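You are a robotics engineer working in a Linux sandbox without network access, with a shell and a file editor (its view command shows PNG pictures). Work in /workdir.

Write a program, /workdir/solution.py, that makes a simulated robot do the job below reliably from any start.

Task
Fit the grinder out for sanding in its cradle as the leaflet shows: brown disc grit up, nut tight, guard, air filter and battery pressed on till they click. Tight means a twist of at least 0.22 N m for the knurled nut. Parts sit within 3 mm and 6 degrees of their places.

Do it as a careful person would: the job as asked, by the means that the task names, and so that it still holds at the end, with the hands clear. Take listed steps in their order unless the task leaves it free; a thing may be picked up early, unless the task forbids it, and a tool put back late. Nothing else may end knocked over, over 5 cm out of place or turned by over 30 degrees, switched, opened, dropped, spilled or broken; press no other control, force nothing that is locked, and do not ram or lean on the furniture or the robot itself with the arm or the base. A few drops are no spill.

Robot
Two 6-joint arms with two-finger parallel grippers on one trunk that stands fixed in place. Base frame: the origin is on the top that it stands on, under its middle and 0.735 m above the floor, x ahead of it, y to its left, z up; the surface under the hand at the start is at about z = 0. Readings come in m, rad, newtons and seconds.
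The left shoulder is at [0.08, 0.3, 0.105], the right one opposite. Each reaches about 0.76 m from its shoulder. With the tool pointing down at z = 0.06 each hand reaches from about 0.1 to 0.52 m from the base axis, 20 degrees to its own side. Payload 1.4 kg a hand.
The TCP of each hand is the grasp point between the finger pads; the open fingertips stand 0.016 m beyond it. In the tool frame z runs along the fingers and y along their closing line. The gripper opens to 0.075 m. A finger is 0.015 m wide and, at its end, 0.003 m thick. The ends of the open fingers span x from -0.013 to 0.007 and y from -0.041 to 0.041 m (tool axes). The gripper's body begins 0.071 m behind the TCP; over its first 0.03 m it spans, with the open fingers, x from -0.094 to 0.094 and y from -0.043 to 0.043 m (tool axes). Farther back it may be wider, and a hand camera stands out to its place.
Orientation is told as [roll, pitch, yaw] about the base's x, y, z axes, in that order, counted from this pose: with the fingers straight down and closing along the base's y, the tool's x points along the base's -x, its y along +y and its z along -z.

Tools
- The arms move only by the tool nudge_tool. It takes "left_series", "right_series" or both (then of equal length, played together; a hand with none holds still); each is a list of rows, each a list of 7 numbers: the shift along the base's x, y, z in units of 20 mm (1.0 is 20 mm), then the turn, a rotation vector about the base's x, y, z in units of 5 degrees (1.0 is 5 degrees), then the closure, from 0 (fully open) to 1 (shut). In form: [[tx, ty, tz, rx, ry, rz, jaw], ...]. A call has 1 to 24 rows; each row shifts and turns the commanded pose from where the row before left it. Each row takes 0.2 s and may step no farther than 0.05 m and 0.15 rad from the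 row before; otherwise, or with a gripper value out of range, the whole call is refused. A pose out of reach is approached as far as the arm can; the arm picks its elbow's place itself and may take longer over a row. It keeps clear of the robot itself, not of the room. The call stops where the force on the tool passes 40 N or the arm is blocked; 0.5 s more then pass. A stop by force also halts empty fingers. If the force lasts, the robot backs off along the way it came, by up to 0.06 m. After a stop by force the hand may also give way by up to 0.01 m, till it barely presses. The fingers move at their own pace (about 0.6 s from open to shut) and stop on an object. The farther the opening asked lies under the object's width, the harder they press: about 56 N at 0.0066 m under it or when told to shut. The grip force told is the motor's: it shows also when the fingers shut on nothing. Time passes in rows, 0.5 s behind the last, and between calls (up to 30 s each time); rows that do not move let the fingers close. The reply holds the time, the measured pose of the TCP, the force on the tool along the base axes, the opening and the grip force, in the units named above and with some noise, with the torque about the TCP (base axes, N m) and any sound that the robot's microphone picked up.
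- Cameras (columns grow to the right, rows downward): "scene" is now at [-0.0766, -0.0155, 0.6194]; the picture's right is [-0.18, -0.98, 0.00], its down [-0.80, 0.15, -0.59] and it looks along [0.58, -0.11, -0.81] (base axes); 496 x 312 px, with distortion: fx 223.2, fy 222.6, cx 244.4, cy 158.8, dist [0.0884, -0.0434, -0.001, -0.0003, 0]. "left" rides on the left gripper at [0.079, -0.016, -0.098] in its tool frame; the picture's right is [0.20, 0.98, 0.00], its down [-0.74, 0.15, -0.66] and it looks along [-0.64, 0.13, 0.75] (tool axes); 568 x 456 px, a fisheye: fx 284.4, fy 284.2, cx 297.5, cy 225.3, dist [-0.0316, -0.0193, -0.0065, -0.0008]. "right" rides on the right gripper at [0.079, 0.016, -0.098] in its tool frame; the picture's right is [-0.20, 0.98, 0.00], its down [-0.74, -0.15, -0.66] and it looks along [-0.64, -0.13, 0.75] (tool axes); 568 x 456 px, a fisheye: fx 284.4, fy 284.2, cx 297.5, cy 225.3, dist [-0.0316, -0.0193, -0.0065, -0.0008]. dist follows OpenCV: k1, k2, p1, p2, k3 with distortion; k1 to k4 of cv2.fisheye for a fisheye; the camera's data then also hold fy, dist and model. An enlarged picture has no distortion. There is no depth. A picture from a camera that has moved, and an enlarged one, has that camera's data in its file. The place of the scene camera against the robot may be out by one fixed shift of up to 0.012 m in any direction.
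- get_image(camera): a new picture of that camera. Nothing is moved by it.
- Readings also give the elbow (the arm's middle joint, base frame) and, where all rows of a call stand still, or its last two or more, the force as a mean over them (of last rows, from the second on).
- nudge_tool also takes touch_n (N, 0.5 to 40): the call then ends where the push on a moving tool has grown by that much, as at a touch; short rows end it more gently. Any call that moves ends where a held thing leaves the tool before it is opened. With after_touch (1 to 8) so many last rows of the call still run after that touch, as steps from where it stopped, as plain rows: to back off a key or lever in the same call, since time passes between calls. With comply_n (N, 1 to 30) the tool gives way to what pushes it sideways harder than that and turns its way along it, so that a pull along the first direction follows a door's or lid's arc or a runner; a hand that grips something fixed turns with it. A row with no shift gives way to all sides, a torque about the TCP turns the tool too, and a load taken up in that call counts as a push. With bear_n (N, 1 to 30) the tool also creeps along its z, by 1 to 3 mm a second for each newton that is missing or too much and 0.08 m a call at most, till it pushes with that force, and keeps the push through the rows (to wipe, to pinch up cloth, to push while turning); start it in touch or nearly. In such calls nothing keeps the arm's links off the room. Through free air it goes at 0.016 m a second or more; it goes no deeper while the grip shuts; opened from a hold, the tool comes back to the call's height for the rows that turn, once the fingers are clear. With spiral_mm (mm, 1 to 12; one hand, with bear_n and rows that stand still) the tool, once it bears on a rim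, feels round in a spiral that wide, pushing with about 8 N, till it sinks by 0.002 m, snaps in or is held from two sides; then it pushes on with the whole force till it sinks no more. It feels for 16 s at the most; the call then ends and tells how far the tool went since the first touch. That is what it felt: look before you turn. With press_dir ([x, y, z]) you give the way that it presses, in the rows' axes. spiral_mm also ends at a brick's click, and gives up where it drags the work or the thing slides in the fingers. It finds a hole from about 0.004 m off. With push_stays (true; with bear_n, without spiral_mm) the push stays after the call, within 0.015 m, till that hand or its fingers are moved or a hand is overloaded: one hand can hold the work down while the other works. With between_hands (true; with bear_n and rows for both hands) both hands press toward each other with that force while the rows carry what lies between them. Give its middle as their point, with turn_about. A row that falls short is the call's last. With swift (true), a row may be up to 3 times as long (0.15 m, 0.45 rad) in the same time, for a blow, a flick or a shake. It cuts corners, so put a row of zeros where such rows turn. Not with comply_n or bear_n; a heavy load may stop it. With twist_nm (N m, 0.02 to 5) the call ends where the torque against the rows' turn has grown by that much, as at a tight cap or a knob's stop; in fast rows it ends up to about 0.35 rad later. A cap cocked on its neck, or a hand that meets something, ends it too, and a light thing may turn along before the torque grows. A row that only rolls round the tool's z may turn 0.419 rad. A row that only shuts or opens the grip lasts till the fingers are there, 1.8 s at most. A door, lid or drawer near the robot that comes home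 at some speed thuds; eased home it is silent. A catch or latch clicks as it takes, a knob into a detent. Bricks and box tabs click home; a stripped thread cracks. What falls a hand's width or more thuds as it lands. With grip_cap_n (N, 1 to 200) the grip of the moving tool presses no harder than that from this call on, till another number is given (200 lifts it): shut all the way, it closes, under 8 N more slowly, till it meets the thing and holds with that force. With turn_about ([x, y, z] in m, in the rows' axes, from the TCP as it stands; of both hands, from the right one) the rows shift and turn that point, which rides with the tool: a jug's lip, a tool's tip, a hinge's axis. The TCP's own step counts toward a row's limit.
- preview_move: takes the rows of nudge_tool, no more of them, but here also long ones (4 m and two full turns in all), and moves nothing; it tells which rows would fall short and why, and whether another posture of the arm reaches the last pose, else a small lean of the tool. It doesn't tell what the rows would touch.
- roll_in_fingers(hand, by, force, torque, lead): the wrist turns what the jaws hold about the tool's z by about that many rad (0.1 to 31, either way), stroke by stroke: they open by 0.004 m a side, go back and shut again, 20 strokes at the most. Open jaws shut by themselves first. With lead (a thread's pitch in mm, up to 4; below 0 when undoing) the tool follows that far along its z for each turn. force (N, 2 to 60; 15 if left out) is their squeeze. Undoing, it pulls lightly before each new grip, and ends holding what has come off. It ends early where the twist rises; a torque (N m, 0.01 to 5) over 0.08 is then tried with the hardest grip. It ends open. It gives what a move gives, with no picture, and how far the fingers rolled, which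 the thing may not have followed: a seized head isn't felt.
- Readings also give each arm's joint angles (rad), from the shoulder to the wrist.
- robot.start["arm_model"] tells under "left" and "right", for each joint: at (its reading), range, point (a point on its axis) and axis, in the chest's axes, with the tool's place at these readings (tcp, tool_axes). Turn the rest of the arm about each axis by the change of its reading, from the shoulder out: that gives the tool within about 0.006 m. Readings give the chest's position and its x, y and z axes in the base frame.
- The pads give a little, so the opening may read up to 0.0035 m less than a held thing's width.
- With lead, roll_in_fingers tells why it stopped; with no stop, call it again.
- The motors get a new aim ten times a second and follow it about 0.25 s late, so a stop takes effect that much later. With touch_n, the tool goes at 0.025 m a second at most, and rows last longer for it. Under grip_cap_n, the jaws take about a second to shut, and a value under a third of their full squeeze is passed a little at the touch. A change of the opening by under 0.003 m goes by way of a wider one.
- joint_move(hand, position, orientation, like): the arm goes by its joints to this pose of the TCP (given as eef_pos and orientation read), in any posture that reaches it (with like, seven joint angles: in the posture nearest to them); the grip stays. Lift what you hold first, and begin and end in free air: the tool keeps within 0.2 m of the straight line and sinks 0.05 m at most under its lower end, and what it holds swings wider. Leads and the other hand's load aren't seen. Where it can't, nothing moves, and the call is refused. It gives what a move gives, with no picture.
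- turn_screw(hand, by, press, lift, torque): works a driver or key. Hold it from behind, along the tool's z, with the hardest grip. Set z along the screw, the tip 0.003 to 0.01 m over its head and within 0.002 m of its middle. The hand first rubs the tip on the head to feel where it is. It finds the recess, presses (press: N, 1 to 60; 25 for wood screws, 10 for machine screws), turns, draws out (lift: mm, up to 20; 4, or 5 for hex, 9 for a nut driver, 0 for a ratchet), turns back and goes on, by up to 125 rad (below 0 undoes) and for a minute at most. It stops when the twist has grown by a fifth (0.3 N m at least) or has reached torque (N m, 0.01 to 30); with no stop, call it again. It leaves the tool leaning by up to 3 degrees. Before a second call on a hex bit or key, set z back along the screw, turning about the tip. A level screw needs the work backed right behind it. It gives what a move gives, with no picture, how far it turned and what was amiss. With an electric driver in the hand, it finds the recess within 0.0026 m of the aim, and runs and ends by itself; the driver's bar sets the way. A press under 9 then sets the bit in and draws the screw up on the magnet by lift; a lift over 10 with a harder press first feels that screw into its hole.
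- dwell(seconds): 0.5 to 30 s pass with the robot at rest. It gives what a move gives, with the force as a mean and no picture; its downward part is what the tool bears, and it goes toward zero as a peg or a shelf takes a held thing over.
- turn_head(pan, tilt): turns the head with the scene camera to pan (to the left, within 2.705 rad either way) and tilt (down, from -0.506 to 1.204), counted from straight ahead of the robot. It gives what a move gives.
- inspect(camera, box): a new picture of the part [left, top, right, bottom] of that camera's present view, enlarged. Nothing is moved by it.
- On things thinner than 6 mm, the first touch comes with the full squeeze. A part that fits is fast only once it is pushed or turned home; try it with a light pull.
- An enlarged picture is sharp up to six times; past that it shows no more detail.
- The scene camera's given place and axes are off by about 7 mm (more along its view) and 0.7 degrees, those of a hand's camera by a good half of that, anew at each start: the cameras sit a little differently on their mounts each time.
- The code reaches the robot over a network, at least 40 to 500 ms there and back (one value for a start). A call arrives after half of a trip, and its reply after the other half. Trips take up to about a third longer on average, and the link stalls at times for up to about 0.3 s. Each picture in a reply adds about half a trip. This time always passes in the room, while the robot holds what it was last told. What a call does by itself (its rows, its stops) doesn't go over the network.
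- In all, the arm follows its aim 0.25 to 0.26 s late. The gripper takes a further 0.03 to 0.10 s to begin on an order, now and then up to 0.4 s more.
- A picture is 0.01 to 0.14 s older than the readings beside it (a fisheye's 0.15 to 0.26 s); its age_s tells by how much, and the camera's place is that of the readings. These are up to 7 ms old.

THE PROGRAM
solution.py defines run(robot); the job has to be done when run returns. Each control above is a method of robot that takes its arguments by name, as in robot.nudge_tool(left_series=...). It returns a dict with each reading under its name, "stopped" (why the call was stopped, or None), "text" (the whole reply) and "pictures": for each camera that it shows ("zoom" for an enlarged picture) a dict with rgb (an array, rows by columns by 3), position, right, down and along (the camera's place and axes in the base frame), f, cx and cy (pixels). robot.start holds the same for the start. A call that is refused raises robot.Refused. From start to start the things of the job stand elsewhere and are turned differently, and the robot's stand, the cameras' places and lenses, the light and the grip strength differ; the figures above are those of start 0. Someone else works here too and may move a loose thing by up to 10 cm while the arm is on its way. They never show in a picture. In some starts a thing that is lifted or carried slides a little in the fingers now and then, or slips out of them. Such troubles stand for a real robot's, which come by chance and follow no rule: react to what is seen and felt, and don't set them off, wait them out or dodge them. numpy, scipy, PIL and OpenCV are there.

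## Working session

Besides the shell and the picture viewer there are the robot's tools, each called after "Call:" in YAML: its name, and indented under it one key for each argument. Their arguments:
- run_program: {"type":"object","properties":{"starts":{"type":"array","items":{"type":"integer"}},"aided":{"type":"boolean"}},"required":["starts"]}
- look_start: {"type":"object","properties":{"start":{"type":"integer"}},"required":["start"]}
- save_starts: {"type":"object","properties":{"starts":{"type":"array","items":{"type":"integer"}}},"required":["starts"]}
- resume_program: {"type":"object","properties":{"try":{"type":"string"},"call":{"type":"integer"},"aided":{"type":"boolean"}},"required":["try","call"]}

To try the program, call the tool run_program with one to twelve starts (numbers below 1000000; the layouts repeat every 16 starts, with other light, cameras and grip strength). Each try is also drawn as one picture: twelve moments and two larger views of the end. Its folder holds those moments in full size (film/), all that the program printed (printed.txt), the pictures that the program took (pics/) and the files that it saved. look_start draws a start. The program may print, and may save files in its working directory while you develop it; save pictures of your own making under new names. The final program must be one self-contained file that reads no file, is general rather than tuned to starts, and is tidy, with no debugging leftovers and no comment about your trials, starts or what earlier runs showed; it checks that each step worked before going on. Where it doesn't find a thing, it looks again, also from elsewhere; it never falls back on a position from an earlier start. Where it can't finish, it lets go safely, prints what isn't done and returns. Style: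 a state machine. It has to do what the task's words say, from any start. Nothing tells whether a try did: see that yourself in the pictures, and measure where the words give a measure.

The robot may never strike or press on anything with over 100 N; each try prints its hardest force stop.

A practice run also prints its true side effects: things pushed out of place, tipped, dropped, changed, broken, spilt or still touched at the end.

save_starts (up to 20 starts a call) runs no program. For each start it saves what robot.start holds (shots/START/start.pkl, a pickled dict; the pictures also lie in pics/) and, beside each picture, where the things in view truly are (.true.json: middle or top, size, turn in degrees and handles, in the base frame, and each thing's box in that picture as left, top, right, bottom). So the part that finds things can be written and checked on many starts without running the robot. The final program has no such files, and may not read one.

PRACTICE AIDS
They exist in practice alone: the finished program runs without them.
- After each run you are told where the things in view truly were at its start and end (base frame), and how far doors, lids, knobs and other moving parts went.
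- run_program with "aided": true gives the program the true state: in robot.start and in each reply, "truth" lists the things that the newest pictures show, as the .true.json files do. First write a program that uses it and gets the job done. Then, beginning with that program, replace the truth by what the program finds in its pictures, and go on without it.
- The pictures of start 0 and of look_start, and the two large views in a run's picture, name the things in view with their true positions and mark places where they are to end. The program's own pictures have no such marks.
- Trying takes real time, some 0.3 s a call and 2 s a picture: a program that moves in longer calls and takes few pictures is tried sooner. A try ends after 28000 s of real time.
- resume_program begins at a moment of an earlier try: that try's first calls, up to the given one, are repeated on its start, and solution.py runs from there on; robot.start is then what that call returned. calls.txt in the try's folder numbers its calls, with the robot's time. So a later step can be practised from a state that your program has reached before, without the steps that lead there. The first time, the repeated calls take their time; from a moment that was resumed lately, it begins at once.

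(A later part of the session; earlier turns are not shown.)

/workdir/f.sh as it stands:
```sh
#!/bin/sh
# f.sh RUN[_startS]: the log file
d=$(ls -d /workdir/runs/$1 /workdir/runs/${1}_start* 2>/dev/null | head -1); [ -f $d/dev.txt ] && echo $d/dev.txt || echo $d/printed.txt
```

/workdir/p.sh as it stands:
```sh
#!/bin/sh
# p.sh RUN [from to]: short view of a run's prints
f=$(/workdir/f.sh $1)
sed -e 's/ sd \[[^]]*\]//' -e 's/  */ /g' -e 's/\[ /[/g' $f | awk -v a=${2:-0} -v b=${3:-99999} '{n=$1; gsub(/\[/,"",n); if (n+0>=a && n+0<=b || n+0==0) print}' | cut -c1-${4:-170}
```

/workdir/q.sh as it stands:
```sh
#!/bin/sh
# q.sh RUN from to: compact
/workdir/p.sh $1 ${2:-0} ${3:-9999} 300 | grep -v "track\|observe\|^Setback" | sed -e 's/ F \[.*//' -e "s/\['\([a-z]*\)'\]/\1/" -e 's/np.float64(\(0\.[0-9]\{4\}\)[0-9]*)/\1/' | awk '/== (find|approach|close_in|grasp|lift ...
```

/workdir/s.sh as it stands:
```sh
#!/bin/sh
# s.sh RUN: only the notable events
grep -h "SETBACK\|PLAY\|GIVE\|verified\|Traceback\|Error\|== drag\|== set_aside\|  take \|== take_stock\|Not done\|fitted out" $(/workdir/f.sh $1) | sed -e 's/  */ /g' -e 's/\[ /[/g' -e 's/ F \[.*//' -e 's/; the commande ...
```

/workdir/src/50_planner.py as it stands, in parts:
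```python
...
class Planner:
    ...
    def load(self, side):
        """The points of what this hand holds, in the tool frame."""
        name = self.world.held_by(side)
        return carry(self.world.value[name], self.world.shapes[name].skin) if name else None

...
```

Call:
run_program:
  starts: [67,71,87,103,73,89,78,81,97,72,74,79]
  aided: true

```text
start 67: the program ran to its end; ended at 1129 s after 470 calls; force stops 0; side effects: none; picture: runs/038_start67/film.png
truly, at the start (base frame, m): steel flange middle [0.451, 0.125, 0.004], turned -169.0 degrees; red backing pad middle [0.28, 0.24, 0.069], turned -90.0 degrees; brown sanding disc middle [0.42, 0.24, 0.061], turned -90.0 degrees; black guard middle [0.168, -0.156, 0.027], turned 80.0 degrees; knurled nut middle [0.463, 0.047, 0.007], turned 98.0 degrees; orange air filter middle [0.128, 0.039, 0.022], turned 142.0 degrees; battery pack middle [0.427, -0.333, 0.05], turned -32.0 degrees; blue sanding disc middle [0.36, 0.37, 0.061], turned -90.0 degrees; cordless grinder middle [0.411, -0.006, 0.096], turned -90.0 degrees; torch middle [0.67, 0.44, 0.022], turned -102.0 degrees; lid middle [0.67, -0.47, 0.153], turned -80.0 degrees; leaflet middle [0.666, 0.095, 0.133], turned -91.0 degrees; penetrating oil can middle [0.67, -0.47, 0.081], turned -80.0 degrees
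truly, at the end (base frame, m): brown sanding disc middle [0.358, 0.091, 0.153], turned -128.0 degrees; black guard middle [0.359, 0.08, 0.132], turned -89.0 degrees; knurled nut middle [0.359, 0.091, 0.16], turned 87.0 degrees; orange air filter middle [0.359, -0.061, 0.08], turned 90.0 degrees; battery pack middle [0.359, -0.15, 0.078], turned -90.0 degrees; blue sanding disc middle [0.36, 0.37, 0.061], turned -90.0 degrees; lid middle [0.67, -0.47, 0.153], turned -80.0 degrees; penetrating oil can middle [0.67, -0.47, 0.081], turned -80.0 degrees
Setback: the steel flange has less room than it seemed.
Setback: the hand does not get to its place.
Setback: the knurled nut is no longer where it was.
The grinder is fitted out for sanding.

start 71: the program ran to its end; ended at 1028 s after 409 calls; force stops 0; side effects: none; picture: runs/038_start71/film.png
truly, at the start (base frame, m): steel flange middle [0.346, 0.186, 0.004], turned -5.0 degrees; red backing pad middle [0.28, 0.24, 0.069], turned -90.0 degrees; brown sanding disc middle [0.42, 0.24, 0.061], turned -90.0 degrees; black guard middle [0.256, -0.306, 0.027], turned 89.0 degrees; knurled nut middle [0.492, -0.063, 0.007], turned 174.0 degrees; orange air filter middle [0.261, -0.116, 0.022], turned -46.0 degrees; battery pack middle [0.393, -0.411, 0.05], turned 170.0 degrees; blue sanding disc middle [0.36, 0.37, 0.061], turned -90.0 degrees; cordless grinder middle [0.411, -0.006, 0.096], turned -90.0 degrees; torch middle [0.67, 0.44, 0.022], turned -102.0 degrees; lid middle [0.67, -0.47, 0.153], turned -80.0 degrees; penetrating oil can middle [0.67, -0.47, 0.081], turned -80.0 degrees; leaflet middle [0.647, -0.002, 0.133], turned -90.0 degrees
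truly, at the end (base frame, m): red backing pad middle [0.36, 0.091, 0.143], turned -95.0 degrees; brown sanding disc middle [0.359, 0.091, 0.153], turned -135.0 degrees; black guard middle [0.36, 0.08, 0.132], turned -90.0 degrees; knurled nut middle [0.36, 0.091, 0.16], turned 110.0 degrees; orange air filter middle [0.359, -0.061, 0.08], turned -90.0 degrees; battery pack middle [0.359, -0.15, 0.078], turned -90.0 degrees; blue sanding disc middle [0.36, 0.37, 0.061], turned -90.0 degrees; lid middle [0.67, -0.47, 0.153], turned -80.0 degrees
Setback: the air filter is no longer where it was.
The grinder is fitted out for sanding.

start 87: the program ran to its end; ended at 1088 s after 430 calls; force stops 0; side effects: none; picture: runs/038_start87/film.png
truly, at the start (base frame, m): steel flange middle [0.346, 0.186, 0.004], turned -5.0 degrees; red backing pad middle [0.28, 0.24, 0.069], turned -90.0 degrees; brown sanding disc middle [0.42, 0.24, 0.061], turned -90.0 degrees; black guard middle [0.256, -0.306, 0.027], turned 89.0 degrees; knurled nut middle [0.492, -0.063, 0.007], turned 174.0 degrees; orange air filter middle [0.261, -0.116, 0.022], turned -46.0 degrees; battery pack middle [0.393, -0.411, 0.05], turned 170.0 degrees; blue sanding disc middle [0.36, 0.37, 0.061], turned -90.0 degrees; cordless grinder middle [0.411, -0.006, 0.096], turned -90.0 degrees; torch middle [0.67, 0.44, 0.022], turned -102.0 degrees; lid middle [0.67, -0.47, 0.153], turned -80.0 degrees; penetrating oil can middle [0.67, -0.47, 0.081], turned -80.0 degrees; leaflet middle [0.647, -0.002, 0.133], turned -90.0 degrees
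truly, at the end (base frame, m): red backing pad middle [0.358, 0.09, 0.143], turned -96.0 degrees; brown sanding disc middle [0.358, 0.09, 0.153], turned -131.0 degrees; black guard middle [0.359, 0.079, 0.132], turned -89.0 degrees; knurled nut middle [0.359, 0.09, 0.16], turned 129.0 degrees; orange air filter middle [0.359, -0.062, 0.08], turned 90.0 degrees; battery pack middle [0.359, -0.151, 0.078], turned -89.0 degrees; blue sanding disc middle [0.36, 0.37, 0.061], turned -90.0 degrees; lid middle [0.67, -0.47, 0.153], turned -80.0 degrees
Setback: the battery is not in the hand.
Setback: the arm was stopped on its way.
The grinder is fitted out for sanding.

start 103: the program ran to its end; ended at 1017 s after 402 calls; force stops 0; side effects: none; picture: runs/038_start103/film.png
truly, at the start (base frame, m): steel flange middle [0.346, 0.186, 0.004], turned -5.0 degrees; red backing pad middle [0.28, 0.24, 0.069], turned -90.0 degrees; brown sanding disc middle [0.42, 0.24, 0.061], turned -90.0 degrees; black guard middle [0.256, -0.306, 0.027], turned 89.0 degrees; knurled nut middle [0.492, -0.063, 0.007], turned 174.0 degrees; orange air filter middle [0.261, -0.116, 0.022], turned -46.0 degrees; battery pack middle [0.393, -0.411, 0.05], turned 170.0 degrees; blue sanding disc middle [0.36, 0.37, 0.061], turned -90.0 degrees; cordless grinder middle [0.411, -0.006, 0.096], turned -90.0 degrees; torch middle [0.67, 0.44, 0.022], turned -102.0 degrees; lid middle [0.67, -0.47, 0.153], turned -80.0 degrees; penetrating oil can middle [0.67, -0.47, 0.081], turned -80.0 degrees; leaflet middle [0.647, -0.002, 0.133], turned -90.0 degrees
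truly, at the end (base frame, m): red backing pad middle [0.358, 0.091, 0.143], turned -98.0 degrees; brown sanding disc middle [0.358, 0.091, 0.153], turned -135.0 degrees; black guard middle [0.359, 0.08, 0.132], turned -90.0 degrees; knurled nut middle [0.359, 0.091, 0.16], turned 112.0 degrees; orange air filter middle [0.359, -0.061, 0.08], turned 90.0 degrees; battery pack middle [0.359, -0.15, 0.078], turned -90.0 degrees; blue sanding disc middle [0.36, 0.37, 0.061], turned -90.0 degrees; lid middle [0.67, -0.47, 0.153], turned -80.0 degrees
The grinder is fitted out for sanding.

start 73: the program ran to its end; ended at 1066 s after 440 calls; force stops 0; side effects: none; picture: runs/038_start73/film.png
truly, at the start (base frame, m): steel flange middle [0.44, 0.08, 0.004], turned 91.0 degrees; red backing pad middle [0.28, 0.24, 0.069], turned -90.0 degrees; brown sanding disc middle [0.42, 0.24, 0.061], turned -90.0 degrees; black guard middle [0.198, -0.321, 0.027], turned -17.0 degrees; knurled nut middle [0.433, -0.199, 0.007], turned -1.0 degrees; orange air filter middle [0.325, -0.329, 0.022], turned 101.0 degrees; battery pack middle [0.259, -0.05, 0.05], turned 61.0 degrees; blue sanding disc middle [0.36, 0.37, 0.061], turned -90.0 degrees; cordless grinder middle [0.411, -0.006, 0.096], turned -90.0 degrees; torch middle [0.67, 0.44, 0.022], turned -102.0 degrees; lid middle [0.67, -0.47, 0.153], turned -80.0 degrees; penetrating oil can middle [0.67, -0.47, 0.081], turned -80.0 degrees; leaflet middle [0.646, -0.03, 0.133], turned -93.0 degrees
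truly, at the end (base frame, m): red backing pad middle [0.359, 0.091, 0.143], turned -91.0 degrees; brown sanding disc middle [0.359, 0.091, 0.153], turned -134.0 degrees; black guard middle [0.36, 0.08, 0.132], turned -90.0 degrees; knurled nut middle [0.36, 0.091, 0.16], turned -6.0 degrees; orange air filter middle [0.359, -0.061, 0.08], turned -90.0 degrees; battery pack middle [0.359, -0.15, 0.078], turned -89.0 degrees; blue sanding disc middle [0.36, 0.37, 0.061], turned -90.0 degrees; lid middle [0.67, -0.47, 0.153], turned -80.0 degrees; penetrating oil can middle [0.67, -0.47, 0.081], turned -80.0 degrees
Setback: the hand does not get to its place.
The grinder is fitted out for sanding.

start 89: the program crashed; ended at 866 s after 278 calls; force stops 0; side effects: none; picture: runs/038_start89/film.png
truly, at the start (base frame, m): steel flange middle [0.44, 0.08, 0.004], turned 91.0 degrees; red backing pad middle [0.28, 0.24, 0.069], turned -90.0 degrees; brown sanding disc middle [0.42, 0.24, 0.061], turned -90.0 degrees; black guard middle [0.198, -0.321, 0.027], turned -17.0 degrees; knurled nut middle [0.433, -0.199, 0.007], turned -1.0 degrees; orange air filter middle [0.325, -0.329, 0.022], turned 101.0 degrees; battery pack middle [0.259, -0.05, 0.05], turned 61.0 degrees; blue sanding disc middle [0.36, 0.37, 0.061], turned -90.0 degrees; cordless grinder middle [0.411, -0.006, 0.096], turned -90.0 degrees; torch middle [0.67, 0.44, 0.022], turned -102.0 degrees; lid middle [0.67, -0.47, 0.153], turned -80.0 degrees; penetrating oil can middle [0.67, -0.47, 0.081], turned -80.0 degrees; leaflet middle [0.646, -0.03, 0.133], turned -93.0 degrees
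truly, at the end (base frame, m): steel flange middle [0.475, 0.024, 0.004], turned 87.0 degrees; red backing pad middle [0.28, 0.24, 0.069], turned -90.0 degrees; black guard middle [0.146, -0.364, 0.027], turned -25.0 degrees; knurled nut middle [0.433, -0.199, 0.007], turned -1.0 degrees; orange air filter middle [0.325, -0.329, 0.022], turned 101.0 degrees; battery pack middle [0.259, -0.05, 0.05], turned 61.0 degrees; lid middle [0.67, -0.47, 0.153], turned -80.0 degrees; penetrating oil can middle [0.67, -0.47, 0.081], turned -80.0 degrees
han a row can; nothing moved).
Setback: a move was refused (row 1 steps farther than a row can; nothing moved).
Setback: a move was refused (row 1 steps farther than a row can; nothing moved).
Setback: a move was refused (row 1 steps farther than a row can; nothing moved).
Setback: a move was refused (row 1 steps farther than a row can; nothing moved).
Setback: a move was refused (row 1 steps farther than a row can; nothing moved).
Setback: a move was refused (row 1 steps farther than a row can; nothing moved).
Setback: a move was refused (row 1 steps farther than a row can; nothing moved).
Setback: a move was refused (row 1 steps farther than a row can; nothing moved).
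Setback: a move was refused (row 1 steps farther than a row can; nothing moved).
Setback: a move was refused (row 1 steps farther than a row can; nothing moved).
Setback: a move was refused (row 1 steps farther than a row can; nothing moved).
Setback: a move was refused (row 1 steps farther than a row can; nothing moved).
Setback: a move was refused (row 1 steps farther than a row can; nothing moved).
Setback: a move was refused (row 1 steps farther than a row can; nothing moved).
Setback: a move was refused (row 1 steps farther than a row can; nothing moved).
Setback: a move was refused (row 1 steps farther than a row can; nothing moved).
Setback: the arm met something.
Setback: the arm met something.
Setback: the arm met something.
Setback: the arm met something.
Setback: the arm met something.
Setback: the arm met something.
Setback: the arm met something.
Setback: the arm met something.
Setback: the arm met something.
Setback: the arm met something.
Setback: the arm met something.
Setback: the arm met something.
Setback: the arm met something.
Traceback (most recent call last):
  File "solution.py", line 2727, in run
    if DEV['stop'] and DEV['stop'](J,state.__name__): break
                       ~~~~~~~~~~~^^^^^^^^^^^^^^^^^^
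  File "solution.py", line 2738, in _lost
    J.nf=getattr(J,'nf',0)+1 if s=='take_stock' and J.name not in J.world.shapes else getattr(J,'nf',0) if s=='find' else 0
                                                    ^^^^^^
  File "solution.py", line 2058, in name
    return self.to_do[0]
           ~~~~~~~~~~^^^
IndexError: list index out of range

start 78: the program ran to its end; ended at 1018 s after 398 calls; force stops 0; side effects: none; picture: runs/038_start78/film.png
truly, at the start (base frame, m): steel flange middle [0.327, 0.106, 0.004], turned 154.0 degrees; red backing pad middle [0.28, 0.04, 0.069], turned -90.0 degrees; brown sanding disc middle [0.42, 0.04, 0.061], turned -90.0 degrees; black guard middle [0.12, -0.499, 0.027], turned -108.0 degrees; knurled nut middle [0.308, -0.49, 0.007], turned -45.0 degrees; orange air filter middle [0.172, -0.166, 0.022], turned -70.0 degrees; battery pack middle [0.491, -0.495, 0.05], turned 96.0 degrees; blue sanding disc middle [0.36, 0.17, 0.061], turned -90.0 degrees; torch middle [0.67, 0.24, 0.022], turned -102.0 degrees
truly, at the end (base frame, m): red backing pad middle [0.358, -0.11, 0.143], turned -88.0 degrees; brown sanding disc middle [0.358, -0.109, 0.153], turned -71.0 degrees; black guard middle [0.359, -0.121, 0.132], turned -90.0 degrees; knurled nut middle [0.359, -0.11, 0.16], turned -29.0 degrees; orange air filter middle [0.359, -0.262, 0.08], turned 90.0 degrees; battery pack middle [0.359, -0.352, 0.078], turned -89.0 degrees; cordless grinder middle [0.409, -0.206, 0.096], turned -90.0 degrees; blue sanding disc middle [0.36, 0.17, 0.061], turned -90.0 degrees; lid middle [0.67, -0.67, 0.153], turned -80.0 degrees
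Setback: the steel flange has less room than it seemed.
The grinder is fitted out for sanding.

start 81: the program ran to its end; ended at 938 s after 388 calls; force stops 0; side effects: none; picture: runs/038_start81/film.png
truly, at the start (base frame, m): steel flange middle [0.276, 0.173, 0.004], turned 78.0 degrees; red backing pad middle [0.28, 0.24, 0.069], turned -90.0 degrees; brown sanding disc middle [0.42, 0.24, 0.061], turned -90.0 degrees; black guard middle [0.193, -0.317, 0.027], turned -173.0 degrees; knurled nut middle [0.316, -0.274, 0.007], turned 83.0 degrees; orange air filter middle [0.197, -0.071, 0.022], turned 14.0 degrees; battery pack middle [0.512, -0.333, 0.05], turned 126.0 degrees; blue sanding disc middle [0.36, 0.37, 0.061], turned -90.0 degrees; cordless grinder middle [0.411, -0.006, 0.096], turned -90.0 degrees; torch middle [0.67, 0.44, 0.022], turned -102.0 degrees; leaflet middle [0.631, 0.068, 0.133], turned -94.0 degrees; lid middle [0.67, -0.47, 0.153], turned -80.0 degrees; penetrating oil can middle [0.67, -0.47, 0.081], turned -80.0 degrees
truly, at the end (base frame, m): red backing pad middle [0.359, 0.091, 0.143], turned -93.0 degrees; brown sanding disc middle [0.359, 0.091, 0.153], turned -138.0 degrees; black guard middle [0.36, 0.08, 0.132], turned -90.0 degrees; knurled nut middle [0.36, 0.091, 0.16], turned 50.0 degrees; orange air filter middle [0.359, -0.061, 0.08], turned 90.0 degrees; battery pack middle [0.359, -0.15, 0.078], turned -90.0 degrees; blue sanding disc middle [0.36, 0.37, 0.061], turned -90.0 degrees; lid middle [0.67, -0.47, 0.153], turned -80.0 degrees; penetrating oil can middle [0.67, -0.47, 0.081], turned -80.0 degrees
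The grinder is fitted out for sanding.

start 97: the program ran to its end; ended at 966 s after 415 calls; force stops 0; side effects: none; picture: runs/038_start97/film.png
truly, at the start (base frame, m): steel flange middle [0.276, 0.173, 0.004], turned 78.0 degrees; red backing pad middle [0.28, 0.24, 0.069], turned -90.0 degrees; brown sanding disc middle [0.42, 0.24, 0.061], turned -90.0 degrees; black guard middle [0.193, -0.317, 0.027], turned -173.0 degrees; knurled nut middle [0.316, -0.274, 0.007], turned 83.0 degrees; orange air filter middle [0.197, -0.071, 0.022], turned 14.0 degrees; battery pack middle [0.512, -0.333, 0.05], turned 126.0 degrees; blue sanding disc middle [0.36, 0.37, 0.061], turned -90.0 degrees; cordless grinder middle [0.411, -0.006, 0.096], turned -90.0 degrees; torch middle [0.67, 0.44, 0.022], turned -102.0 degrees; leaflet middle [0.631, 0.068, 0.133], turned -94.0 degrees; lid middle [0.67, -0.47, 0.153], turned -80.0 degrees; penetrating oil can middle [0.67, -0.47, 0.081], turned -80.0 degrees
truly, at the end (base frame, m): red backing pad middle [0.358, 0.091, 0.143], turned -92.0 degrees; brown sanding disc middle [0.359, 0.091, 0.153], turned -138.0 degrees; black guard middle [0.359, 0.08, 0.132], turned -90.0 degrees; knurled nut middle [0.359, 0.091, 0.16], turned 51.0 degrees; orange air filter middle [0.359, -0.061, 0.08], turned 89.0 degrees; battery pack middle [0.359, -0.151, 0.078], turned -90.0 degrees; blue sanding disc middle [0.36, 0.37, 0.061], turned -90.0 degrees; lid middle [0.67, -0.47, 0.153], turned -80.0 degrees
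Setback: the guard is no longer where it was.
The grinder is fitted out for sanding.

start 72: the program ran to its end; ended at 941 s after 382 calls; force stops 0; side effects: none; picture: runs/038_start72/film.png
truly, at the start (base frame, m): steel flange middle [0.245, 0.145, 0.004], turned -68.0 degrees; red backing pad middle [0.28, 0.24, 0.069], turned -90.0 degrees; brown sanding disc middle [0.42, 0.24, 0.061], turned -90.0 degrees; black guard middle [0.256, -0.237, 0.027], turned -147.0 degrees; knurled nut middle [0.486, 0.088, 0.007], turned 169.0 degrees; orange air filter middle [0.385, -0.252, 0.022], turned 146.0 degrees; battery pack middle [0.515, -0.236, 0.05], turned 176.0 degrees; blue sanding disc middle [0.36, 0.37, 0.061], turned -90.0 degrees; cordless grinder middle [0.411, -0.006, 0.096], turned -90.0 degrees; torch middle [0.67, 0.44, 0.022], turned -102.0 degrees; lid middle [0.67, -0.47, 0.153], turned -80.0 degrees; penetrating oil can middle [0.67, -0.47, 0.081], turned -80.0 degrees; leaflet middle [0.661, -0.019, 0.133], turned -89.0 degrees
truly, at the end (base frame, m): steel flange middle [0.359, 0.09, 0.13], turned -159.0 degrees; red backing pad middle [0.358, 0.091, 0.143], turned -91.0 degrees; brown sanding disc middle [0.358, 0.091, 0.153], turned -136.0 degrees; black guard middle [0.359, 0.079, 0.132], turned -90.0 degrees; knurled nut middle [0.359, 0.091, 0.16], turned 166.0 degrees; orange air filter middle [0.359, -0.061, 0.08], turned -90.0 degrees; battery pack middle [0.359, -0.151, 0.078], turned -90.0 degrees; blue sanding disc middle [0.36, 0.37, 0.061], turned -90.0 degrees; lid middle [0.67, -0.47, 0.153], turned -80.0 degrees; penetrating oil can middle [0.67, -0.47, 0.081], turned -80.0 degrees
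The grinder is fitted out for sanding.

start 74: the program ran to its end; ended at 1037 s after 421 calls; force stops 0; side effects: none; picture: runs/038_start74/film.png
truly, at the start (base frame, m): steel flange middle [0.16, 0.165, 0.004], turned -163.0 degrees; red backing pad middle [0.28, 0.34, 0.069], turned -90.0 degrees; brown sanding disc middle [0.42, 0.34, 0.061], turned -90.0 degrees; black guard middle [0.084, -0.142, 0.027], turned -138.0 degrees; knurled nut middle [0.453, 0.198, 0.007], turned 120.0 degrees; orange air filter middle [0.262, -0.087, 0.022], turned -127.0 degrees; battery pack middle [0.43, -0.123, 0.05], turned 140.0 degrees; blue sanding disc middle [0.36, 0.47, 0.061], turned -90.0 degrees; cordless grinder middle [0.411, 0.094, 0.096], turned -90.0 degrees; lid middle [0.67, -0.37, 0.153], turned -80.0 degrees; penetrating oil can middle [0.67, -0.37, 0.081], turned -80.0 degrees; torch middle [0.67, 0.54, 0.022], turned -102.0 degrees; leaflet middle [0.643, 0.0, 0.133], turned -89.0 degrees
truly, at the end (base frame, m): steel flange middle [0.359, 0.19, 0.13], turned 41.0 degrees; red backing pad middle [0.359, 0.191, 0.143], turned -90.0 degrees; brown sanding disc middle [0.358, 0.192, 0.153], turned -136.0 degrees; black guard middle [0.359, 0.18, 0.132], turned -89.0 degrees; knurled nut middle [0.359, 0.191, 0.16], turned 168.0 degrees; orange air filter middle [0.359, 0.039, 0.08], turned -90.0 degrees; battery pack middle [0.359, -0.051, 0.078], turned -90.0 degrees; blue sanding disc middle [0.36, 0.47, 0.061], turned -90.0 degrees; lid middle [0.67, -0.37, 0.153], turned -80.0 degrees
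Setback: no clear way was found.
Setback: the knurled nut has less room than it seemed.
The grinder is fitted out for sanding.

start 79: the program ran to its end; ended at 855 s after 361 calls; force stops 0; side effects: none; picture: runs/038_start79/film.png
truly, at the start (base frame, m): steel flange middle [0.202, -0.085, 0.004], turned -5.0 degrees; red backing pad middle [0.28, 0.04, 0.069], turned -90.0 degrees; brown sanding disc middle [0.42, 0.04, 0.061], turned -90.0 degrees; black guard middle [0.154, -0.553, 0.027], turned -124.0 degrees; knurled nut middle [0.315, -0.44, 0.007], turned 158.0 degrees; orange air filter middle [0.173, -0.379, 0.022], turned 148.0 degrees; battery pack middle [0.434, -0.576, 0.05], turned -59.0 degrees; blue sanding disc middle [0.36, 0.17, 0.061], turned -90.0 degrees; torch middle [0.67, 0.24, 0.022], turned -102.0 degrees
truly, at the end (base frame, m): red backing pad middle [0.359, -0.11, 0.143], turned -87.0 degrees; brown sanding disc middle [0.359, -0.11, 0.153], turned -26.0 degrees; black guard middle [0.359, -0.121, 0.132], turned -89.0 degrees; knurled nut middle [0.359, -0.11, 0.16], turned 159.0 degrees; orange air filter middle [0.36, -0.262, 0.08], turned 91.0 degrees; battery pack middle [0.361, -0.352, 0.078], turned -89.0 degrees; cordless grinder middle [0.411, -0.206, 0.096], turned -89.0 degrees; blue sanding disc middle [0.36, 0.17, 0.061], turned -90.0 degrees; lid middle [0.67, -0.67, 0.153], turned -80.0 degrees
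The grinder is fitted out for sanding.
```

```bash
cd /workdir; ./s.sh 038_start89 170 | head -24; n=$(grep -m1 "refused" runs/038_start89/dev.txt | tr -d '[' | awk '{print $1}'); ./q.sh 038_start89 $((n-30)) $((n+1)) 170 | head -60
```

```text
[32 283s] take right shift 0.41 miss [1.5 2.2 -0.7]
[32 283s] == drag ['flange'] right TRUE [441. 82. 4.] z0 tilt 0 yaw 91.0 gap 0.0
[47 341s] SETBACK the guard is no longer where it was
[47 341s] == take_stock ['guard'] right TRUE [146. -364. 27.] z0 tilt 0 yaw -25.0 gap 24.2
[84 681s] SETBACK the guard cannot be gripped where it lies
[84 681s] == take_stock ['guard'] left TRUE [146. -364. 27.] z0 tilt 0 yaw -25.0 gap 74.8
[89 698s] SETBACK the guard cannot be gripped where it lies
[89 698s] == take_stock ['guard'] right TRUE [146. -364. 27.] z0 tilt 0 yaw -25.0 gap 74.9
[116 870s] SETBACK the guard cannot be gripped where it lies
[116 870s] == take_stock ['guard'] left TRUE [146. -364. 27.] z0 tilt 0 yaw -25.0 gap 74.8
[134 943s] SETBACK a move was refused (row 1 steps farther than a row can; nothing moved)
[134 943s] == take_stock ['guard'] left TRUE [146. -364. 27.] z0 tilt 0 yaw -25.0 gap 74.8
[136 948s] SETBACK a move was refused (row 1 steps farther than a row can; nothing moved)
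[136 948s] == take_stock ['guard'] left TRUE [146. -364. 27.] z0 tilt 0 yaw -25.0 gap 74.8
[146 973s] SETBACK a move was refused (row 1 steps farther than a row can; nothing moved)
[146 973s] GIVE UP guard
[148 978s] SETBACK a move was refused (row 1 steps farther than a row can; nothing moved)
[148 978s] == take_stock ['flange'] left TRUE [475. 24. 4.] z0 tilt 0 yaw 87.0 gap 74.8
[150 981s] SETBACK a move was refused (row 1 steps farther than a row can; nothing moved)
[150 981s] == take_stock ['flange'] left TRUE [475. 24. 4.] z0 tilt 0 yaw 87.0 gap 74.8
[152 985s] SETBACK a move was refused (row 1 steps farther than a row can; nothing moved)
[152 985s] == take_stock ['flange'] left TRUE [475. 24. 4.] z0 tilt 0 yaw 87.0 gap 74.8
[154 989s] SETBACK a move was refused (row 1 steps farther than a row can; nothing moved)
[154 989s] == take_stock ['flange'] left TRUE [475. 24. 4.] z0 tilt 0 yaw 87.0 gap 74.8
[0 0s] == survey guard left TRUE [198. -321. 27.] z0 tilt 0 yaw -17.0 gap 74.8
[104 767s] about left True grinder:0.59/335 cradle:0.74/224 battery:0.81/207 filter:0.77/144 d [1.3 -0.6 -1.4] [0.7 -0.3 0.7]
[108 824s] about left True filter:0.85/134 d [0.1 -1.3 -0.2] [0.3 0.1 -0.2]
[110 844s] MISS 11 pace 0.035 free True held None F 2
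[116 867s] about left True filter:0.85/141 d [0.7 -1.3 -0.8] [0.2 0.2 -0.2]
[116 867s] approach guard left
[116 870s] SETBACK the guard cannot be gripped where it lies
[116 870s] == take_stock guard left TRUE [146. -364. 27.] z0 tilt 0 yaw -25.0 gap 74.8
[116 870s] find guard left
[121 885s] about right True filter:0.75/123 d [1.6 -0.5 -0.2] [0.1 0.4 0.8]
[125 898s] about left True filter:0.85/134 d [0.6 -1. -0.2] [0.1 0.1 -0.1]
[134 943s] MISS 462 pace 0.035 free True held None F 4
[134 943s] SETBACK a move was refused (row 1 steps farther than a row can; nothing moved)
[134 943s] == take_stock guard left TRUE [146. -364. 27.] z0 tilt 0 yaw -25.0 gap 74.8
 File "solution.py", line 2727, in run
 if DEVstop and DEV['stop'](J,state.__name__): break
 ~~~~~~~~~~~^^^^^^^^^^^^^^^^^^
 File "solution.py", line 2738, in _lost
 J.nf=getattr(J,'nf',0)+1 if s=='take_stock' and J.name not in J.world.shapes else getattr(J,'nf',0) if s=='find' else 0
 ^^^^^^
 File "solution.py", line 2058, in name
 return self.to_do[0]
 ~~~~~~~~~~^^^
IndexError: list index out of range
```

```bash
cd /workdir && grep -h MISS runs/038_start*/dev.txt | grep -v "^$" | awk '{for(i=1;i<=NF;i++) if($i=="MISS") print $(i+1),$(i+3),$(i+5),$(i+7),$(i+9)}' | sort -k1,1nr | awk '$3=="True"' | head -50 | tr '\n' ';'; echo; for s in 67 71 87 73 78 97 74; do echo "-- $s"; ./s.sh 038_start$s 170 | grep -v "verified\|take_stock\|fitted"; done
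```

```text
498 0.035 True None 2;498 0.035 True None 5;497 0.035 True None 2;495 0.035 True None 1;495 0.035 True None 5;494 0.035 True None 2;493 0.035 True None 4;492 0.035 True None 3;492 0.035 True None 3;491 0.035 True None 3;490 0.035 True None 3;489 0.035 True None 2;487 0.035 True None 3;485 0.035 True None 2;462 0.035 True None 4;443 0.035 True None 4;443 0.035 True None 5;442 0.035 True None 4;442 0.035 True None 5;442 0.035 True None 5;440 0.035 True None 2;439 0.035 True None 6;438 0.035 True None 3;438 0.035 True None 3;437 0.035 True None 3;437 0.035 True None 5;436 0.035 True None 4;435 0.035 True None 2;435 0.035 True None 3;435 0.035 True None 4;433 0.035 True None 6;433 0.035 True None 6;425 0.035 True None 3;415 0.035 True None 5;412 0.035 True None 3;408 0.035 True None 2;396 0.035 True None 4;394 0.035 True None 2;393 0.035 True None 3;391 0.035 True None 2;386 0.035 True None 1;381 0.035 True None 2;375 0.035 True None 3;371 0.035 True None 2;368 0.035 True None 1;240 0.035 True None 1;28 0.012 True battery 8;27 0.012 True battery 8;26 0.012 True battery 8;25 0.012 True battery 8;
-- 67
[37 278s] take left shift 0.48 miss [1.1 -0.3 -1.3]
[37 278s] == drag ['flange'] left TRUE [451. 125. 4.] z0 tilt 0 yaw -169.0 gap 0.0
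[43 298s] SETBACK the steel flange has less room than it seemed
[55 342s] take right shift 0.74 miss [-0. 1.4 2.5]
[58 349s] == set_aside ['guard'] right TRUE [168. -157. 80.] z50 tilt 2 yaw 80.0 gap 2.4
[70 391s] take right direct 0.94 miss [1.6 0.4 2.8]
[107 482s] take left direct 0.58 miss [0.9 0.8 -0.2]
[141 582s] take left direct 0.63 miss [-1.6 -0.2 0.5]
[175 663s] take left direct 0.31 miss [0.7 3. 0.6]
[208 745s] SETBACK the hand does not get to its place
[218 770s] take right shift 0.38 miss [1.3 -0.7 0.1]
[221 778s] == set_aside ['nut'] right TRUE [466. 23. 48.] z40 tilt 1 yaw 97.0 gap 38.6
[235 819s] SETBACK the knurled nut is no longer where it was
[257 864s] take left direct 1.08 miss [-4.5 0.9 -2.2]
[379 1339s] PLAY stopped in row 4 (left hand): the torque grew by the amount asked
[406 1397s] take right direct 0.79 miss [0.5 0.3 2.3]
[439 1485s] take right direct 0.63 miss [2. -0.5 0.9]
-- 71
[24 231s] take right shift -0.31 miss [-1.6 1.4 -0.4]
[24 231s] == drag ['flange'] right TRUE [346. 186. 4.] z0 tilt 0 yaw -5.0 gap 0.0
[41 298s] take right shift 0.76 miss [1.5 -1.1 3. ]
[44 305s] == set_aside ['guard'] right TRUE [251. -306. 80.] z49 tilt 3 yaw 90.0 gap 2.5
[57 357s] take right direct 1.00 miss [-0.1 -0.9 2.4]
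[93 451s] take right direct 1.09 miss [-1.7 -1.5 -0.6]
[123 537s] take left direct 0.67 miss [0.7 1.1 1. ]
[160 629s] take left direct 0.38 miss [2.6 3.9 1.3]
[190 702s] take right direct 1.19 miss [0.8 0.4 -0.7]
[313 1171s] PLAY stopped in row 6 (left hand): the torque grew by the amount asked
[314 1174s] PLAY None ["left hand out of reach, approached as far as the arm can: row 1 (row 1: the arm can't take that pose from this posture; short by 0.0 m and 0.052 r
[337 1230s] SETBACK the air filter is no longer where it was
[350 1260s] take right direct 0.81 miss [-0.5 0.4 2.9]
[381 1343s] take right direct 0.60 miss [2. 0.9 3.5]
-- 87
[21 225s] take left shift -0.21 miss [-0.1 -0.7 -3.4]
[21 225s] == drag ['flange'] left TRUE [346. 186. 4.] z0 tilt 0 yaw -5.0 gap 0.0
[40 300s] take right shift 0.76 miss [2.2 -1.2 2. ]
[43 307s] == set_aside ['guard'] right TRUE [251. -308. 79.] z48 tilt 5 yaw 91.0 gap 7.6
[63 375s] take left direct 1.02 miss [1.9 0.2 2.4]
[97 464s] take right direct 1.11 miss [-1. -2.1 -1.2]
[128 554s] take left direct 0.67 miss [-0.8 0.3 -0.9]
[162 635s] take left direct 0.37 miss [-0.9 -2.1 -1.4]
[202 745s] take right direct 1.19 miss [-4.2 -1.8 0.9]
[325 1219s] PLAY stopped in row 5 (left hand): the torque grew by the amount asked
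[326 1222s] PLAY None ["left hand out of reach, approached as far as the arm can: row 1 (row 1: the arm can't take that pose from this posture; short by 0.0 m and 0.07 ra
[350 1275s] take right direct 0.82 miss [3.1 -1. 3.8]
[383 1367s] take right direct 0.52 miss [0.7 0.4 1.3]
[385 1372s] SETBACK the battery is not in the hand
[386 1373s] PLAY stopped in row 1 (right hand): the held thing left the tool
[386 1373s] SETBACK the arm was stopped on its way
[402 1429s] take right direct 0.40 miss [-0.1 -0.7 1.9]
-- 73
[29 294s] take right shift 0.33 miss [1.1 2. -2.1]
[29 295s] == drag ['flange'] right TRUE [441. 84. 4.] z0 tilt 0 yaw 91.0 gap 0.0
[47 360s] take right shift 0.39 miss [-0.1 0.8 2.5]
[50 366s] == set_aside ['guard'] right TRUE [206. -321. 80.] z44 tilt 9 yaw -23.0 gap 4.5
[62 415s] take right direct 0.96 miss [2.4 0. 2. ]
[100 518s] SETBACK the hand does not get to its place
[110 543s] take right direct 0.66 miss [-0.2 -2.1 -0.5]
[142 628s] take left direct 0.65 miss [0.8 -1.4 0.1]
[181 730s] take left direct 0.30 miss [0.1 -0.1 -1.1]
[212 811s] take right direct 1.27 miss [-1.7 0.5 1. ]
[336 1303s] PLAY stopped in row 5 (left hand): the torque grew by the amount asked
[362 1361s] take right direct 0.80 miss [-0.3 0.6 2.6]
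[397 1473s] take right shift 0.75 miss [-2.1 0.7 2.7]
[400 1480s] == set_aside ['battery'] right TRUE [252. -54. 97.] z45 tilt 2 yaw 61.0 gap 61.9
[413 1520s] take right direct 0.65 miss [1.3 -0.2 4.2]
-- 78
[28 240s] take left shift 0.19 miss [-0.1 -1.8 -2.6]
[28 240s] == drag ['flange'] left TRUE [327. 106. 4.] z0 tilt 0 yaw 154.0 gap 0.1
[37 272s] SETBACK the steel flange has less room than it seemed
[49 316s] take right direct 1.30 miss [-0.9 -0.5 2.2]
[82 410s] take left direct 1.17 miss [-0.7 1. -0.1]
[112 498s] take left direct 0.81 miss [0.9 1.1 1.6]
[147 591s] take left direct 0.54 miss [-0.3 0.9 -1.1]
[177 670s] take right direct 1.30 miss [0.7 -0.2 -0.8]
[293 1139s] PLAY stopped in row 9 (right hand): the torque grew by the amount asked
[317 1196s] take right direct 0.43 miss [0.1 1.1 2.8]
[351 1310s] take right shift 0.66 miss [-2.3 0.8 0.6]
[354 1317s] == set_aside ['battery'] right TRUE [487. -491. 94.] z42 tilt 2 yaw 97.0 gap 61.7
[368 1365s] take right direct 0.65 miss [-0.5 0.7 2.2]
-- 97
[23 118s] take right shift 0.53 miss [1.3 -0. 2.8]
[26 126s] == set_aside ['guard'] right TRUE [195. -319. 79.] z51 tilt 1 yaw -175.0 gap 3.2
[36 193s] SETBACK the guard is no longer where it was
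[54 297s] take right direct 0.96 miss [3.4 -1.7 1.7]
[92 411s] take left shift 0.93 miss [2.2 0.2 -0.3]
[92 411s] == drag ['flange'] left TRUE [277. 174. 4.] z0 tilt 0 yaw 78.0 gap 0.4
[103 448s] take left direct 1.20 miss [-1.2 -0.2 -1.1]
[135 533s] take left direct 0.63 miss [0.8 0.1 0.5]
[172 623s] take left direct 0.30 miss [0.8 1.9 -0.3]
[204 706s] take right direct 1.27 miss [0.1 1.2 -0.1]
[326 1160s] PLAY stopped in row 5 (left hand): the torque grew by the amount asked
[351 1216s] take right direct 0.84 miss [-0.5 0.4 1.9]
[382 1306s] take right direct 0.54 miss [0.5 -1.2 2.9]
-- 74
[31 156s] take left shift 0.42 miss [-0. 0.4 2.7]
[34 165s] == set_aside ['guard'] left TRUE [85. -139. 77.] z49 tilt 1 yaw -139.0 gap 3.4
[39 246s] SETBACK no clear way was found
[60 321s] take left direct 0.57 miss [-0.4 0.6 1.5]
[94 411s] take left direct 0.58 miss [1.2 -1.8 -3.1]
[124 502s] take left direct 0.43 miss [-0.9 1.2 0.2]
[159 597s] take left direct 0.37 miss [-0.1 1.2 -0.3]
[189 712s] take left shift 0.40 miss [0.3 -0.4 2.8]
[189 712s] == drag ['nut'] left TRUE [453. 198. 7.] z0 tilt 0 yaw 120.0 gap 0.1
[197 734s] SETBACK the knurled nut has less room than it seemed
[206 753s] take left direct 1.18 miss [-0.3 0.4 0. ]
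[317 1198s] PLAY stopped in row 14 (left hand): the torque grew by the amount asked
[344 1268s] take right direct 0.84 miss [-0.4 -0.1 2.4]
[379 1372s] take right shift 0.66 miss [-0.1 -1.7 2.1]
[382 1382s] == set_aside ['battery'] right TRUE [421. -127. 93.] z41 tilt 3 yaw 140.0 gap 43.8
[395 1417s] take right direct 0.92 miss [-0.4 -0.1 2.2]
```

```bash
cd /workdir && sed -n 128,140p runs/038_start89/calls.txt | cut -c1-260; python3 - <<'EOF'
import pickle,numpy as np
np.set_printoptions(precision=3,suppress=True,linewidth=200)
L=pickle.load(open('/workdir/runs/038_start89/log.pkl','rb'))
for i in range(124,137):
    n,kw,r=L[i]
    print(i,n,{k:(len(v) if isinstance(v,list) else v) for k,v in kw.items()},r.get('stopped'),np.array(r.get('left_eef_pos',[])),np.array(r.get('left_joint angles',[])),[l for l in r['text'].split('\n') if 'reach' in l])
EOF
./p.sh 038_start89 125 137 | grep -v "track\|observe"
```

```text
128 603.2 s inspect
129 603.5 s inspect
130 603.8 s inspect
131 604.2 s inspect
132 604.5 s inspect
133 604.9 s inspect
134 630.8 s nudge_tool
135 632.0 s nudge_tool
136 635.6 s nudge_tool
137 636.8 s nudge_tool
138 642.5 s nudge_tool
139 648.1 s nudge_tool
140 653.8 s nudge_tool
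124 nudge_tool {'left_series': 5} None [ 0.203 -0.185  0.164] [ 1.155  0.63   0.     0.929  1.101  0.977 -0.874] []
125 get_image {'camera': 'left'} None [] [] []
126 nudge_tool {'left_series': 24} None [0.416 0.384 0.354] [-0.258  0.005  0.     1.063  1.185  1.478 -0.138] []
127 nudge_tool {'left_series': 5} None [0.354 0.459 0.376] [-0.499 -0.112  0.     1.107  1.192  1.562 -0.014] []
128 inspect {'camera': 'scene', 'box': 4} None [] [] []
129 inspect {'camera': 'scene', 'box': 4} None [] [] []
130 inspect {'camera': 'scene', 'box': 4} None [] [] []
131 inspect {'camera': 'scene', 'box': 4} None [] [] []
132 inspect {'camera': 'scene', 'box': 4} None [] [] []
133 inspect {'camera': 'scene', 'box': 4} None [] [] []
134 nudge_tool {'left_series': 24} None [0.225 0.253 0.606] [-0.506 -0.429  0.     0.742  0.983  0.731 -0.099] ["left hand out of reach, approached as far as the arm can: row 18 (row 18: the arm can't take that pose from this posture; short by 0.032 m and 0.105 rad)"]
135 nudge_tool {'left_series': 1} None [0.225 0.252 0.606] [-0.503 -0.429  0.     0.742  0.981  0.728 -0.098] []
136 nudge_tool {'left_series': 24} None [0.151 0.15  0.572] [-0.852 -0.855  0.     1.719 -1.499  0.209  0.6  ] ['left hand out of reach, approached as far as the arm can: row 10 (row 10: joint 4 at its end (1 is at the shoulder); short by 0.007 m and 0.07 rad)']
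[0 0s] == survey ['guard'] left TRUE [198. -321. 27.] z0 tilt 0 yaw -17.0 gap 74.8 F [0.1 0.1 0. ]
[125 898s] about left True filter:0.85/134 d [0.6 -1. -0.2] [0.1 0.1 -0.1]
[134 943s] MISS 462 pace 0.035 free True held None F 4
[134 943s] SETBACK a move was refused (row 1 steps farther than a row can; nothing moved)
[134 943s] == take_stock ['guard'] left TRUE [146. -364. 27.] z0 tilt 0 yaw -25.0 gap 74.8 F [-0.7 -0.3 3.6]
[136 948s] MISS 126 pace 0.004 free False held None F 2
[136 948s] SETBACK a move was refused (row 1 steps farther than a row can; nothing moved)
[136 948s] == take_stock ['guard'] left TRUE [146. -364. 27.] z0 tilt 0 yaw -25.0 gap 74.8 F [-1.4 -0.5 -0.8]
 File "solution.py", line 2727, in run
 if DEV['stop'] and DEV['stop'](J,state.__name__): break
 ~~~~~~~~~~~^^^^^^^^^^^^^^^^^^
 File "solution.py", line 2738, in _lost
 J.nf=getattr(J,'nf',0)+1 if s=='take_stock' and J.name not in J.world.shapes else getattr(J,'nf',0) if s=='find' else 0
 ^^^^^^
 File "solution.py", line 2058, in name
 return self.to_do[0]
 ~~~~~~~~~~^^^
IndexError: list index out of range
```

```bash
cd /workdir && cat src/10_kinematics.py; ./q.sh 038_start89 40 100 170 | head -50
```

```text
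# ---------------------------------------------------------------------------------------------------------------------
# The arms' kinematics
# ---------------------------------------------------------------------------------------------------------------------

SIDES = {"left": 1.0, "right": -1.0}
JOINT_LOW = np.array([-2.58309, -1.53589, 0.03491, -1.53589, 0.03491, -2.05949])
JOINT_HIGH = np.array([3.01942, 2.05949, 3.05433, 1.53589, 3.10669, 2.05949])
SHOULDER, UPPER_ARM, FOREARM, WRIST = 0.02, 0.264, (0.245, 0.06), 0.074
ROLL_TO_TOOL = shift(0.1663, 0, -0.044) @ turn(1, np.pi / 2)
FINGERS_DOWN = np.diag([-1.0, 1.0, -1.0, 1.0])
FULL_GAP = 0.075


def base_of(side):
    return np.array([0.06, 0.3 * SIDES[side], 0.105])


def link_frames(side, q):
    """The frames of the six links and of the tool, for one set of joint angles or an array of sets."""
    s, q = SIDES[side], np.moveaxis(np.asarray(q), -1, 0)
    steps = (shift(*base_of(side)) @ turn(2, -s * q[0]), shift(x=SHOULDER) @ turn(1, q[1]),
             shift(z=UPPER_ARM) @ turn(1, q[2] - np.pi / 2), shift(x=FOREARM[0], z=FOREARM[1]) @ turn(1, q[3]),
             shift(x=WRIST) @ turn(2, s * (q[4] - np.pi / 2)), turn(0, -s * q[5]), ROLL_TO_TOOL)
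    frames = [steps[0]]
    for step in steps[1:]:
        frames.append(frames[-1] @ step)
    return frames


def tool_pose(side, q):
    return link_frames(side, q)[-1]


def joint_twists(side, q):
    """Each joint's twist about the base frame's origin, as columns."""
    s = SIDES[side]
    columns = []
    for frame, axis in zip(link_frames(side, q), (-s * EZ, EY, EY, EY, s * EZ, -s * EX)):
        axis = frame[:3, :3] @ axis
        columns.append(np.r_[np.cross(frame[:3, 3], axis), axis])
    return np.array(columns).T


def joint_angles(side, T):
    """The joint angles for one tool pose or an array of them, elbow up; NaN where it is out of reach."""
    s, F = SIDES[side], T @ inverse(ROLL_TO_TOOL)
    w = F[..., :3, 3] - base_of(side)
    swing = np.arctan2(w[..., 1], w[..., 0])
    G = turn(2, -swing) @ F
    bend = np.arcsin(np.clip(G[..., 1, 0], -1, 1))
    pitch = wrap(np.arctan2(-G[..., 2, 0], G[..., 0, 0]) - np.pi / 2) + np.pi / 2
    H = turn(2, -bend) @ turn(1, -pitch) @ G
    out = np.hypot(w[..., 0], w[..., 1]) - SHOULDER - WRIST * np.cos(pitch)
    up = w[..., 2] + WRIST * np.sin(pitch)
    forearm = np.hypot(*FOREARM)
    cosine = (out ** 2 + up ** 2 - UPPER_ARM ** 2 - forearm ** 2) / (2 * UPPER_ARM * forearm)
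    elbow = np.arccos(np.where(np.abs(cosine) <= 1, cosine, np.nan))
    q2 = np.arctan2(out, up) - np.arctan2(forearm * np.sin(elbow), UPPER_ARM + forearm * np.cos(elbow))
    q3 = elbow + np.arctan2(FOREARM[1], FOREARM[0])
    return np.stack([-s * swing, q2, q3, pitch + np.pi / 2 - q2 - q3, s * bend + np.pi / 2,
                     -s * np.arctan2(H[..., 2, 1], H[..., 1, 1])], -1)


def joint_room(q):
    """How far the joints are from their limits and the arm from being stretched or folded; below zero if out of reach."""
    room = np.minimum(q - JOINT_LOW, JOINT_HIGH - q).min(-1)
    return np.nan_to_num(np.min([room, (q[..., 2] - 0.4) / 2, 3.02 - q[..., 2] - q[..., 3] / 2], 0), nan=-1.0)


def pointing(heading, tilt, roll=0.0):
    """The tool's turn with its fingers tilted from straight down toward a heading."""
    return turn(2, heading) @ turn(1, -tilt) @ FINGERS_DOWN @ turn(2, roll)


def tool_reading(reply, side):
    turned = Rotation.from_euler("xyz", reply[side + "_orientation"]).as_matrix()
    return pose(reply[side + "_eef_pos"], turned) @ FINGERS_DOWN


[0 0s] == survey guard left TRUE [198. -321. 27.] z0 tilt 0 yaw -17.0 gap 74.8
[42 321s] about right True grinder:0.70/234 cradle:0.65/249 flange:0.75/109 d [-0.4 0.5 -1.2] [0.2 -0.2 -0.1]
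[42 321s] == go_on flange right TRUE [475. 24. 4.] z0 tilt 0 yaw 87.0 gap 53.5
[42 321s] find guard right
[42 321s] approach guard right
[45 336s] about right True battery:0.72/53 guard:0.81/193 filter:0.71/66 nut:0.74/124 d [0.7 1.5 0.2] [-0.1 0.7 0.9]
[45 336s] close_in guard right
[47 341s] SETBACK the guard is no longer where it was
[47 341s] == take_stock guard right TRUE [146. -364. 27.] z0 tilt 0 yaw -25.0 gap 24.2
[47 341s] find guard right
[52 358s] about left True filter:0.85/140 d [3.4 -2.5 -1.6] [0.5 0.4 -0. ]
[63 424s] about left True battery:0.85/138 filter:0.81/144 d [-1. -2.4 0.3] [-0.5 0.4 0.3]
[73 530s] about left True battery:0.84/142 filter:0.84/77 d [-0.3 -0.4 0.2] [0. 0.3 0. ]
[76 568s] about left True grinder:0.63/106 filter:0.85/136 d [1.8 -2.1 0.2] [0.5 -0.1 0.3]
[78 590s] about left True filter:0.85/132 d [1.1 -1.5 -0.6] [0.3 0.2 -0.1]
[81 613s] about left True battery:0.84/145 filter:0.83/97 d [0.4 -0.2 0.1] [-0.1 0.1 0.2]
[84 676s] about left True filter:0.80/141 d [0.3 -1.7 -0.6] [0.4 0.1 -0.3]
[84 677s] approach guard left
[84 681s] SETBACK the guard cannot be gripped where it lies
[84 681s] == take_stock guard left TRUE [146. -364. 27.] z0 tilt 0 yaw -25.0 gap 74.8
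[84 681s] find guard left
[89 695s] approach guard right
[89 698s] SETBACK the guard cannot be gripped where it lies
[89 698s] == take_stock guard right TRUE [146. -364. 27.] z0 tilt 0 yaw -25.0 gap 74.9
[89 698s] find guard right
 File "solution.py", line 2727, in run
 if DEVstop and DEV['stop'](J,state.__name__): break
 ~~~~~~~~~~~^^^^^^^^^^^^^^^^^^
 File "solution.py", line 2738, in _lost
 J.nf=getattr(J,'nf',0)+1 if s=='take_stock' and J.name not in J.world.shapes else getattr(J,'nf',0) if s=='find' else 0
 ^^^^^^
 File "solution.py", line 2058, in name
 return self.to_do[0]
 ~~~~~~~~~~^^^
IndexError: list index out of range
```

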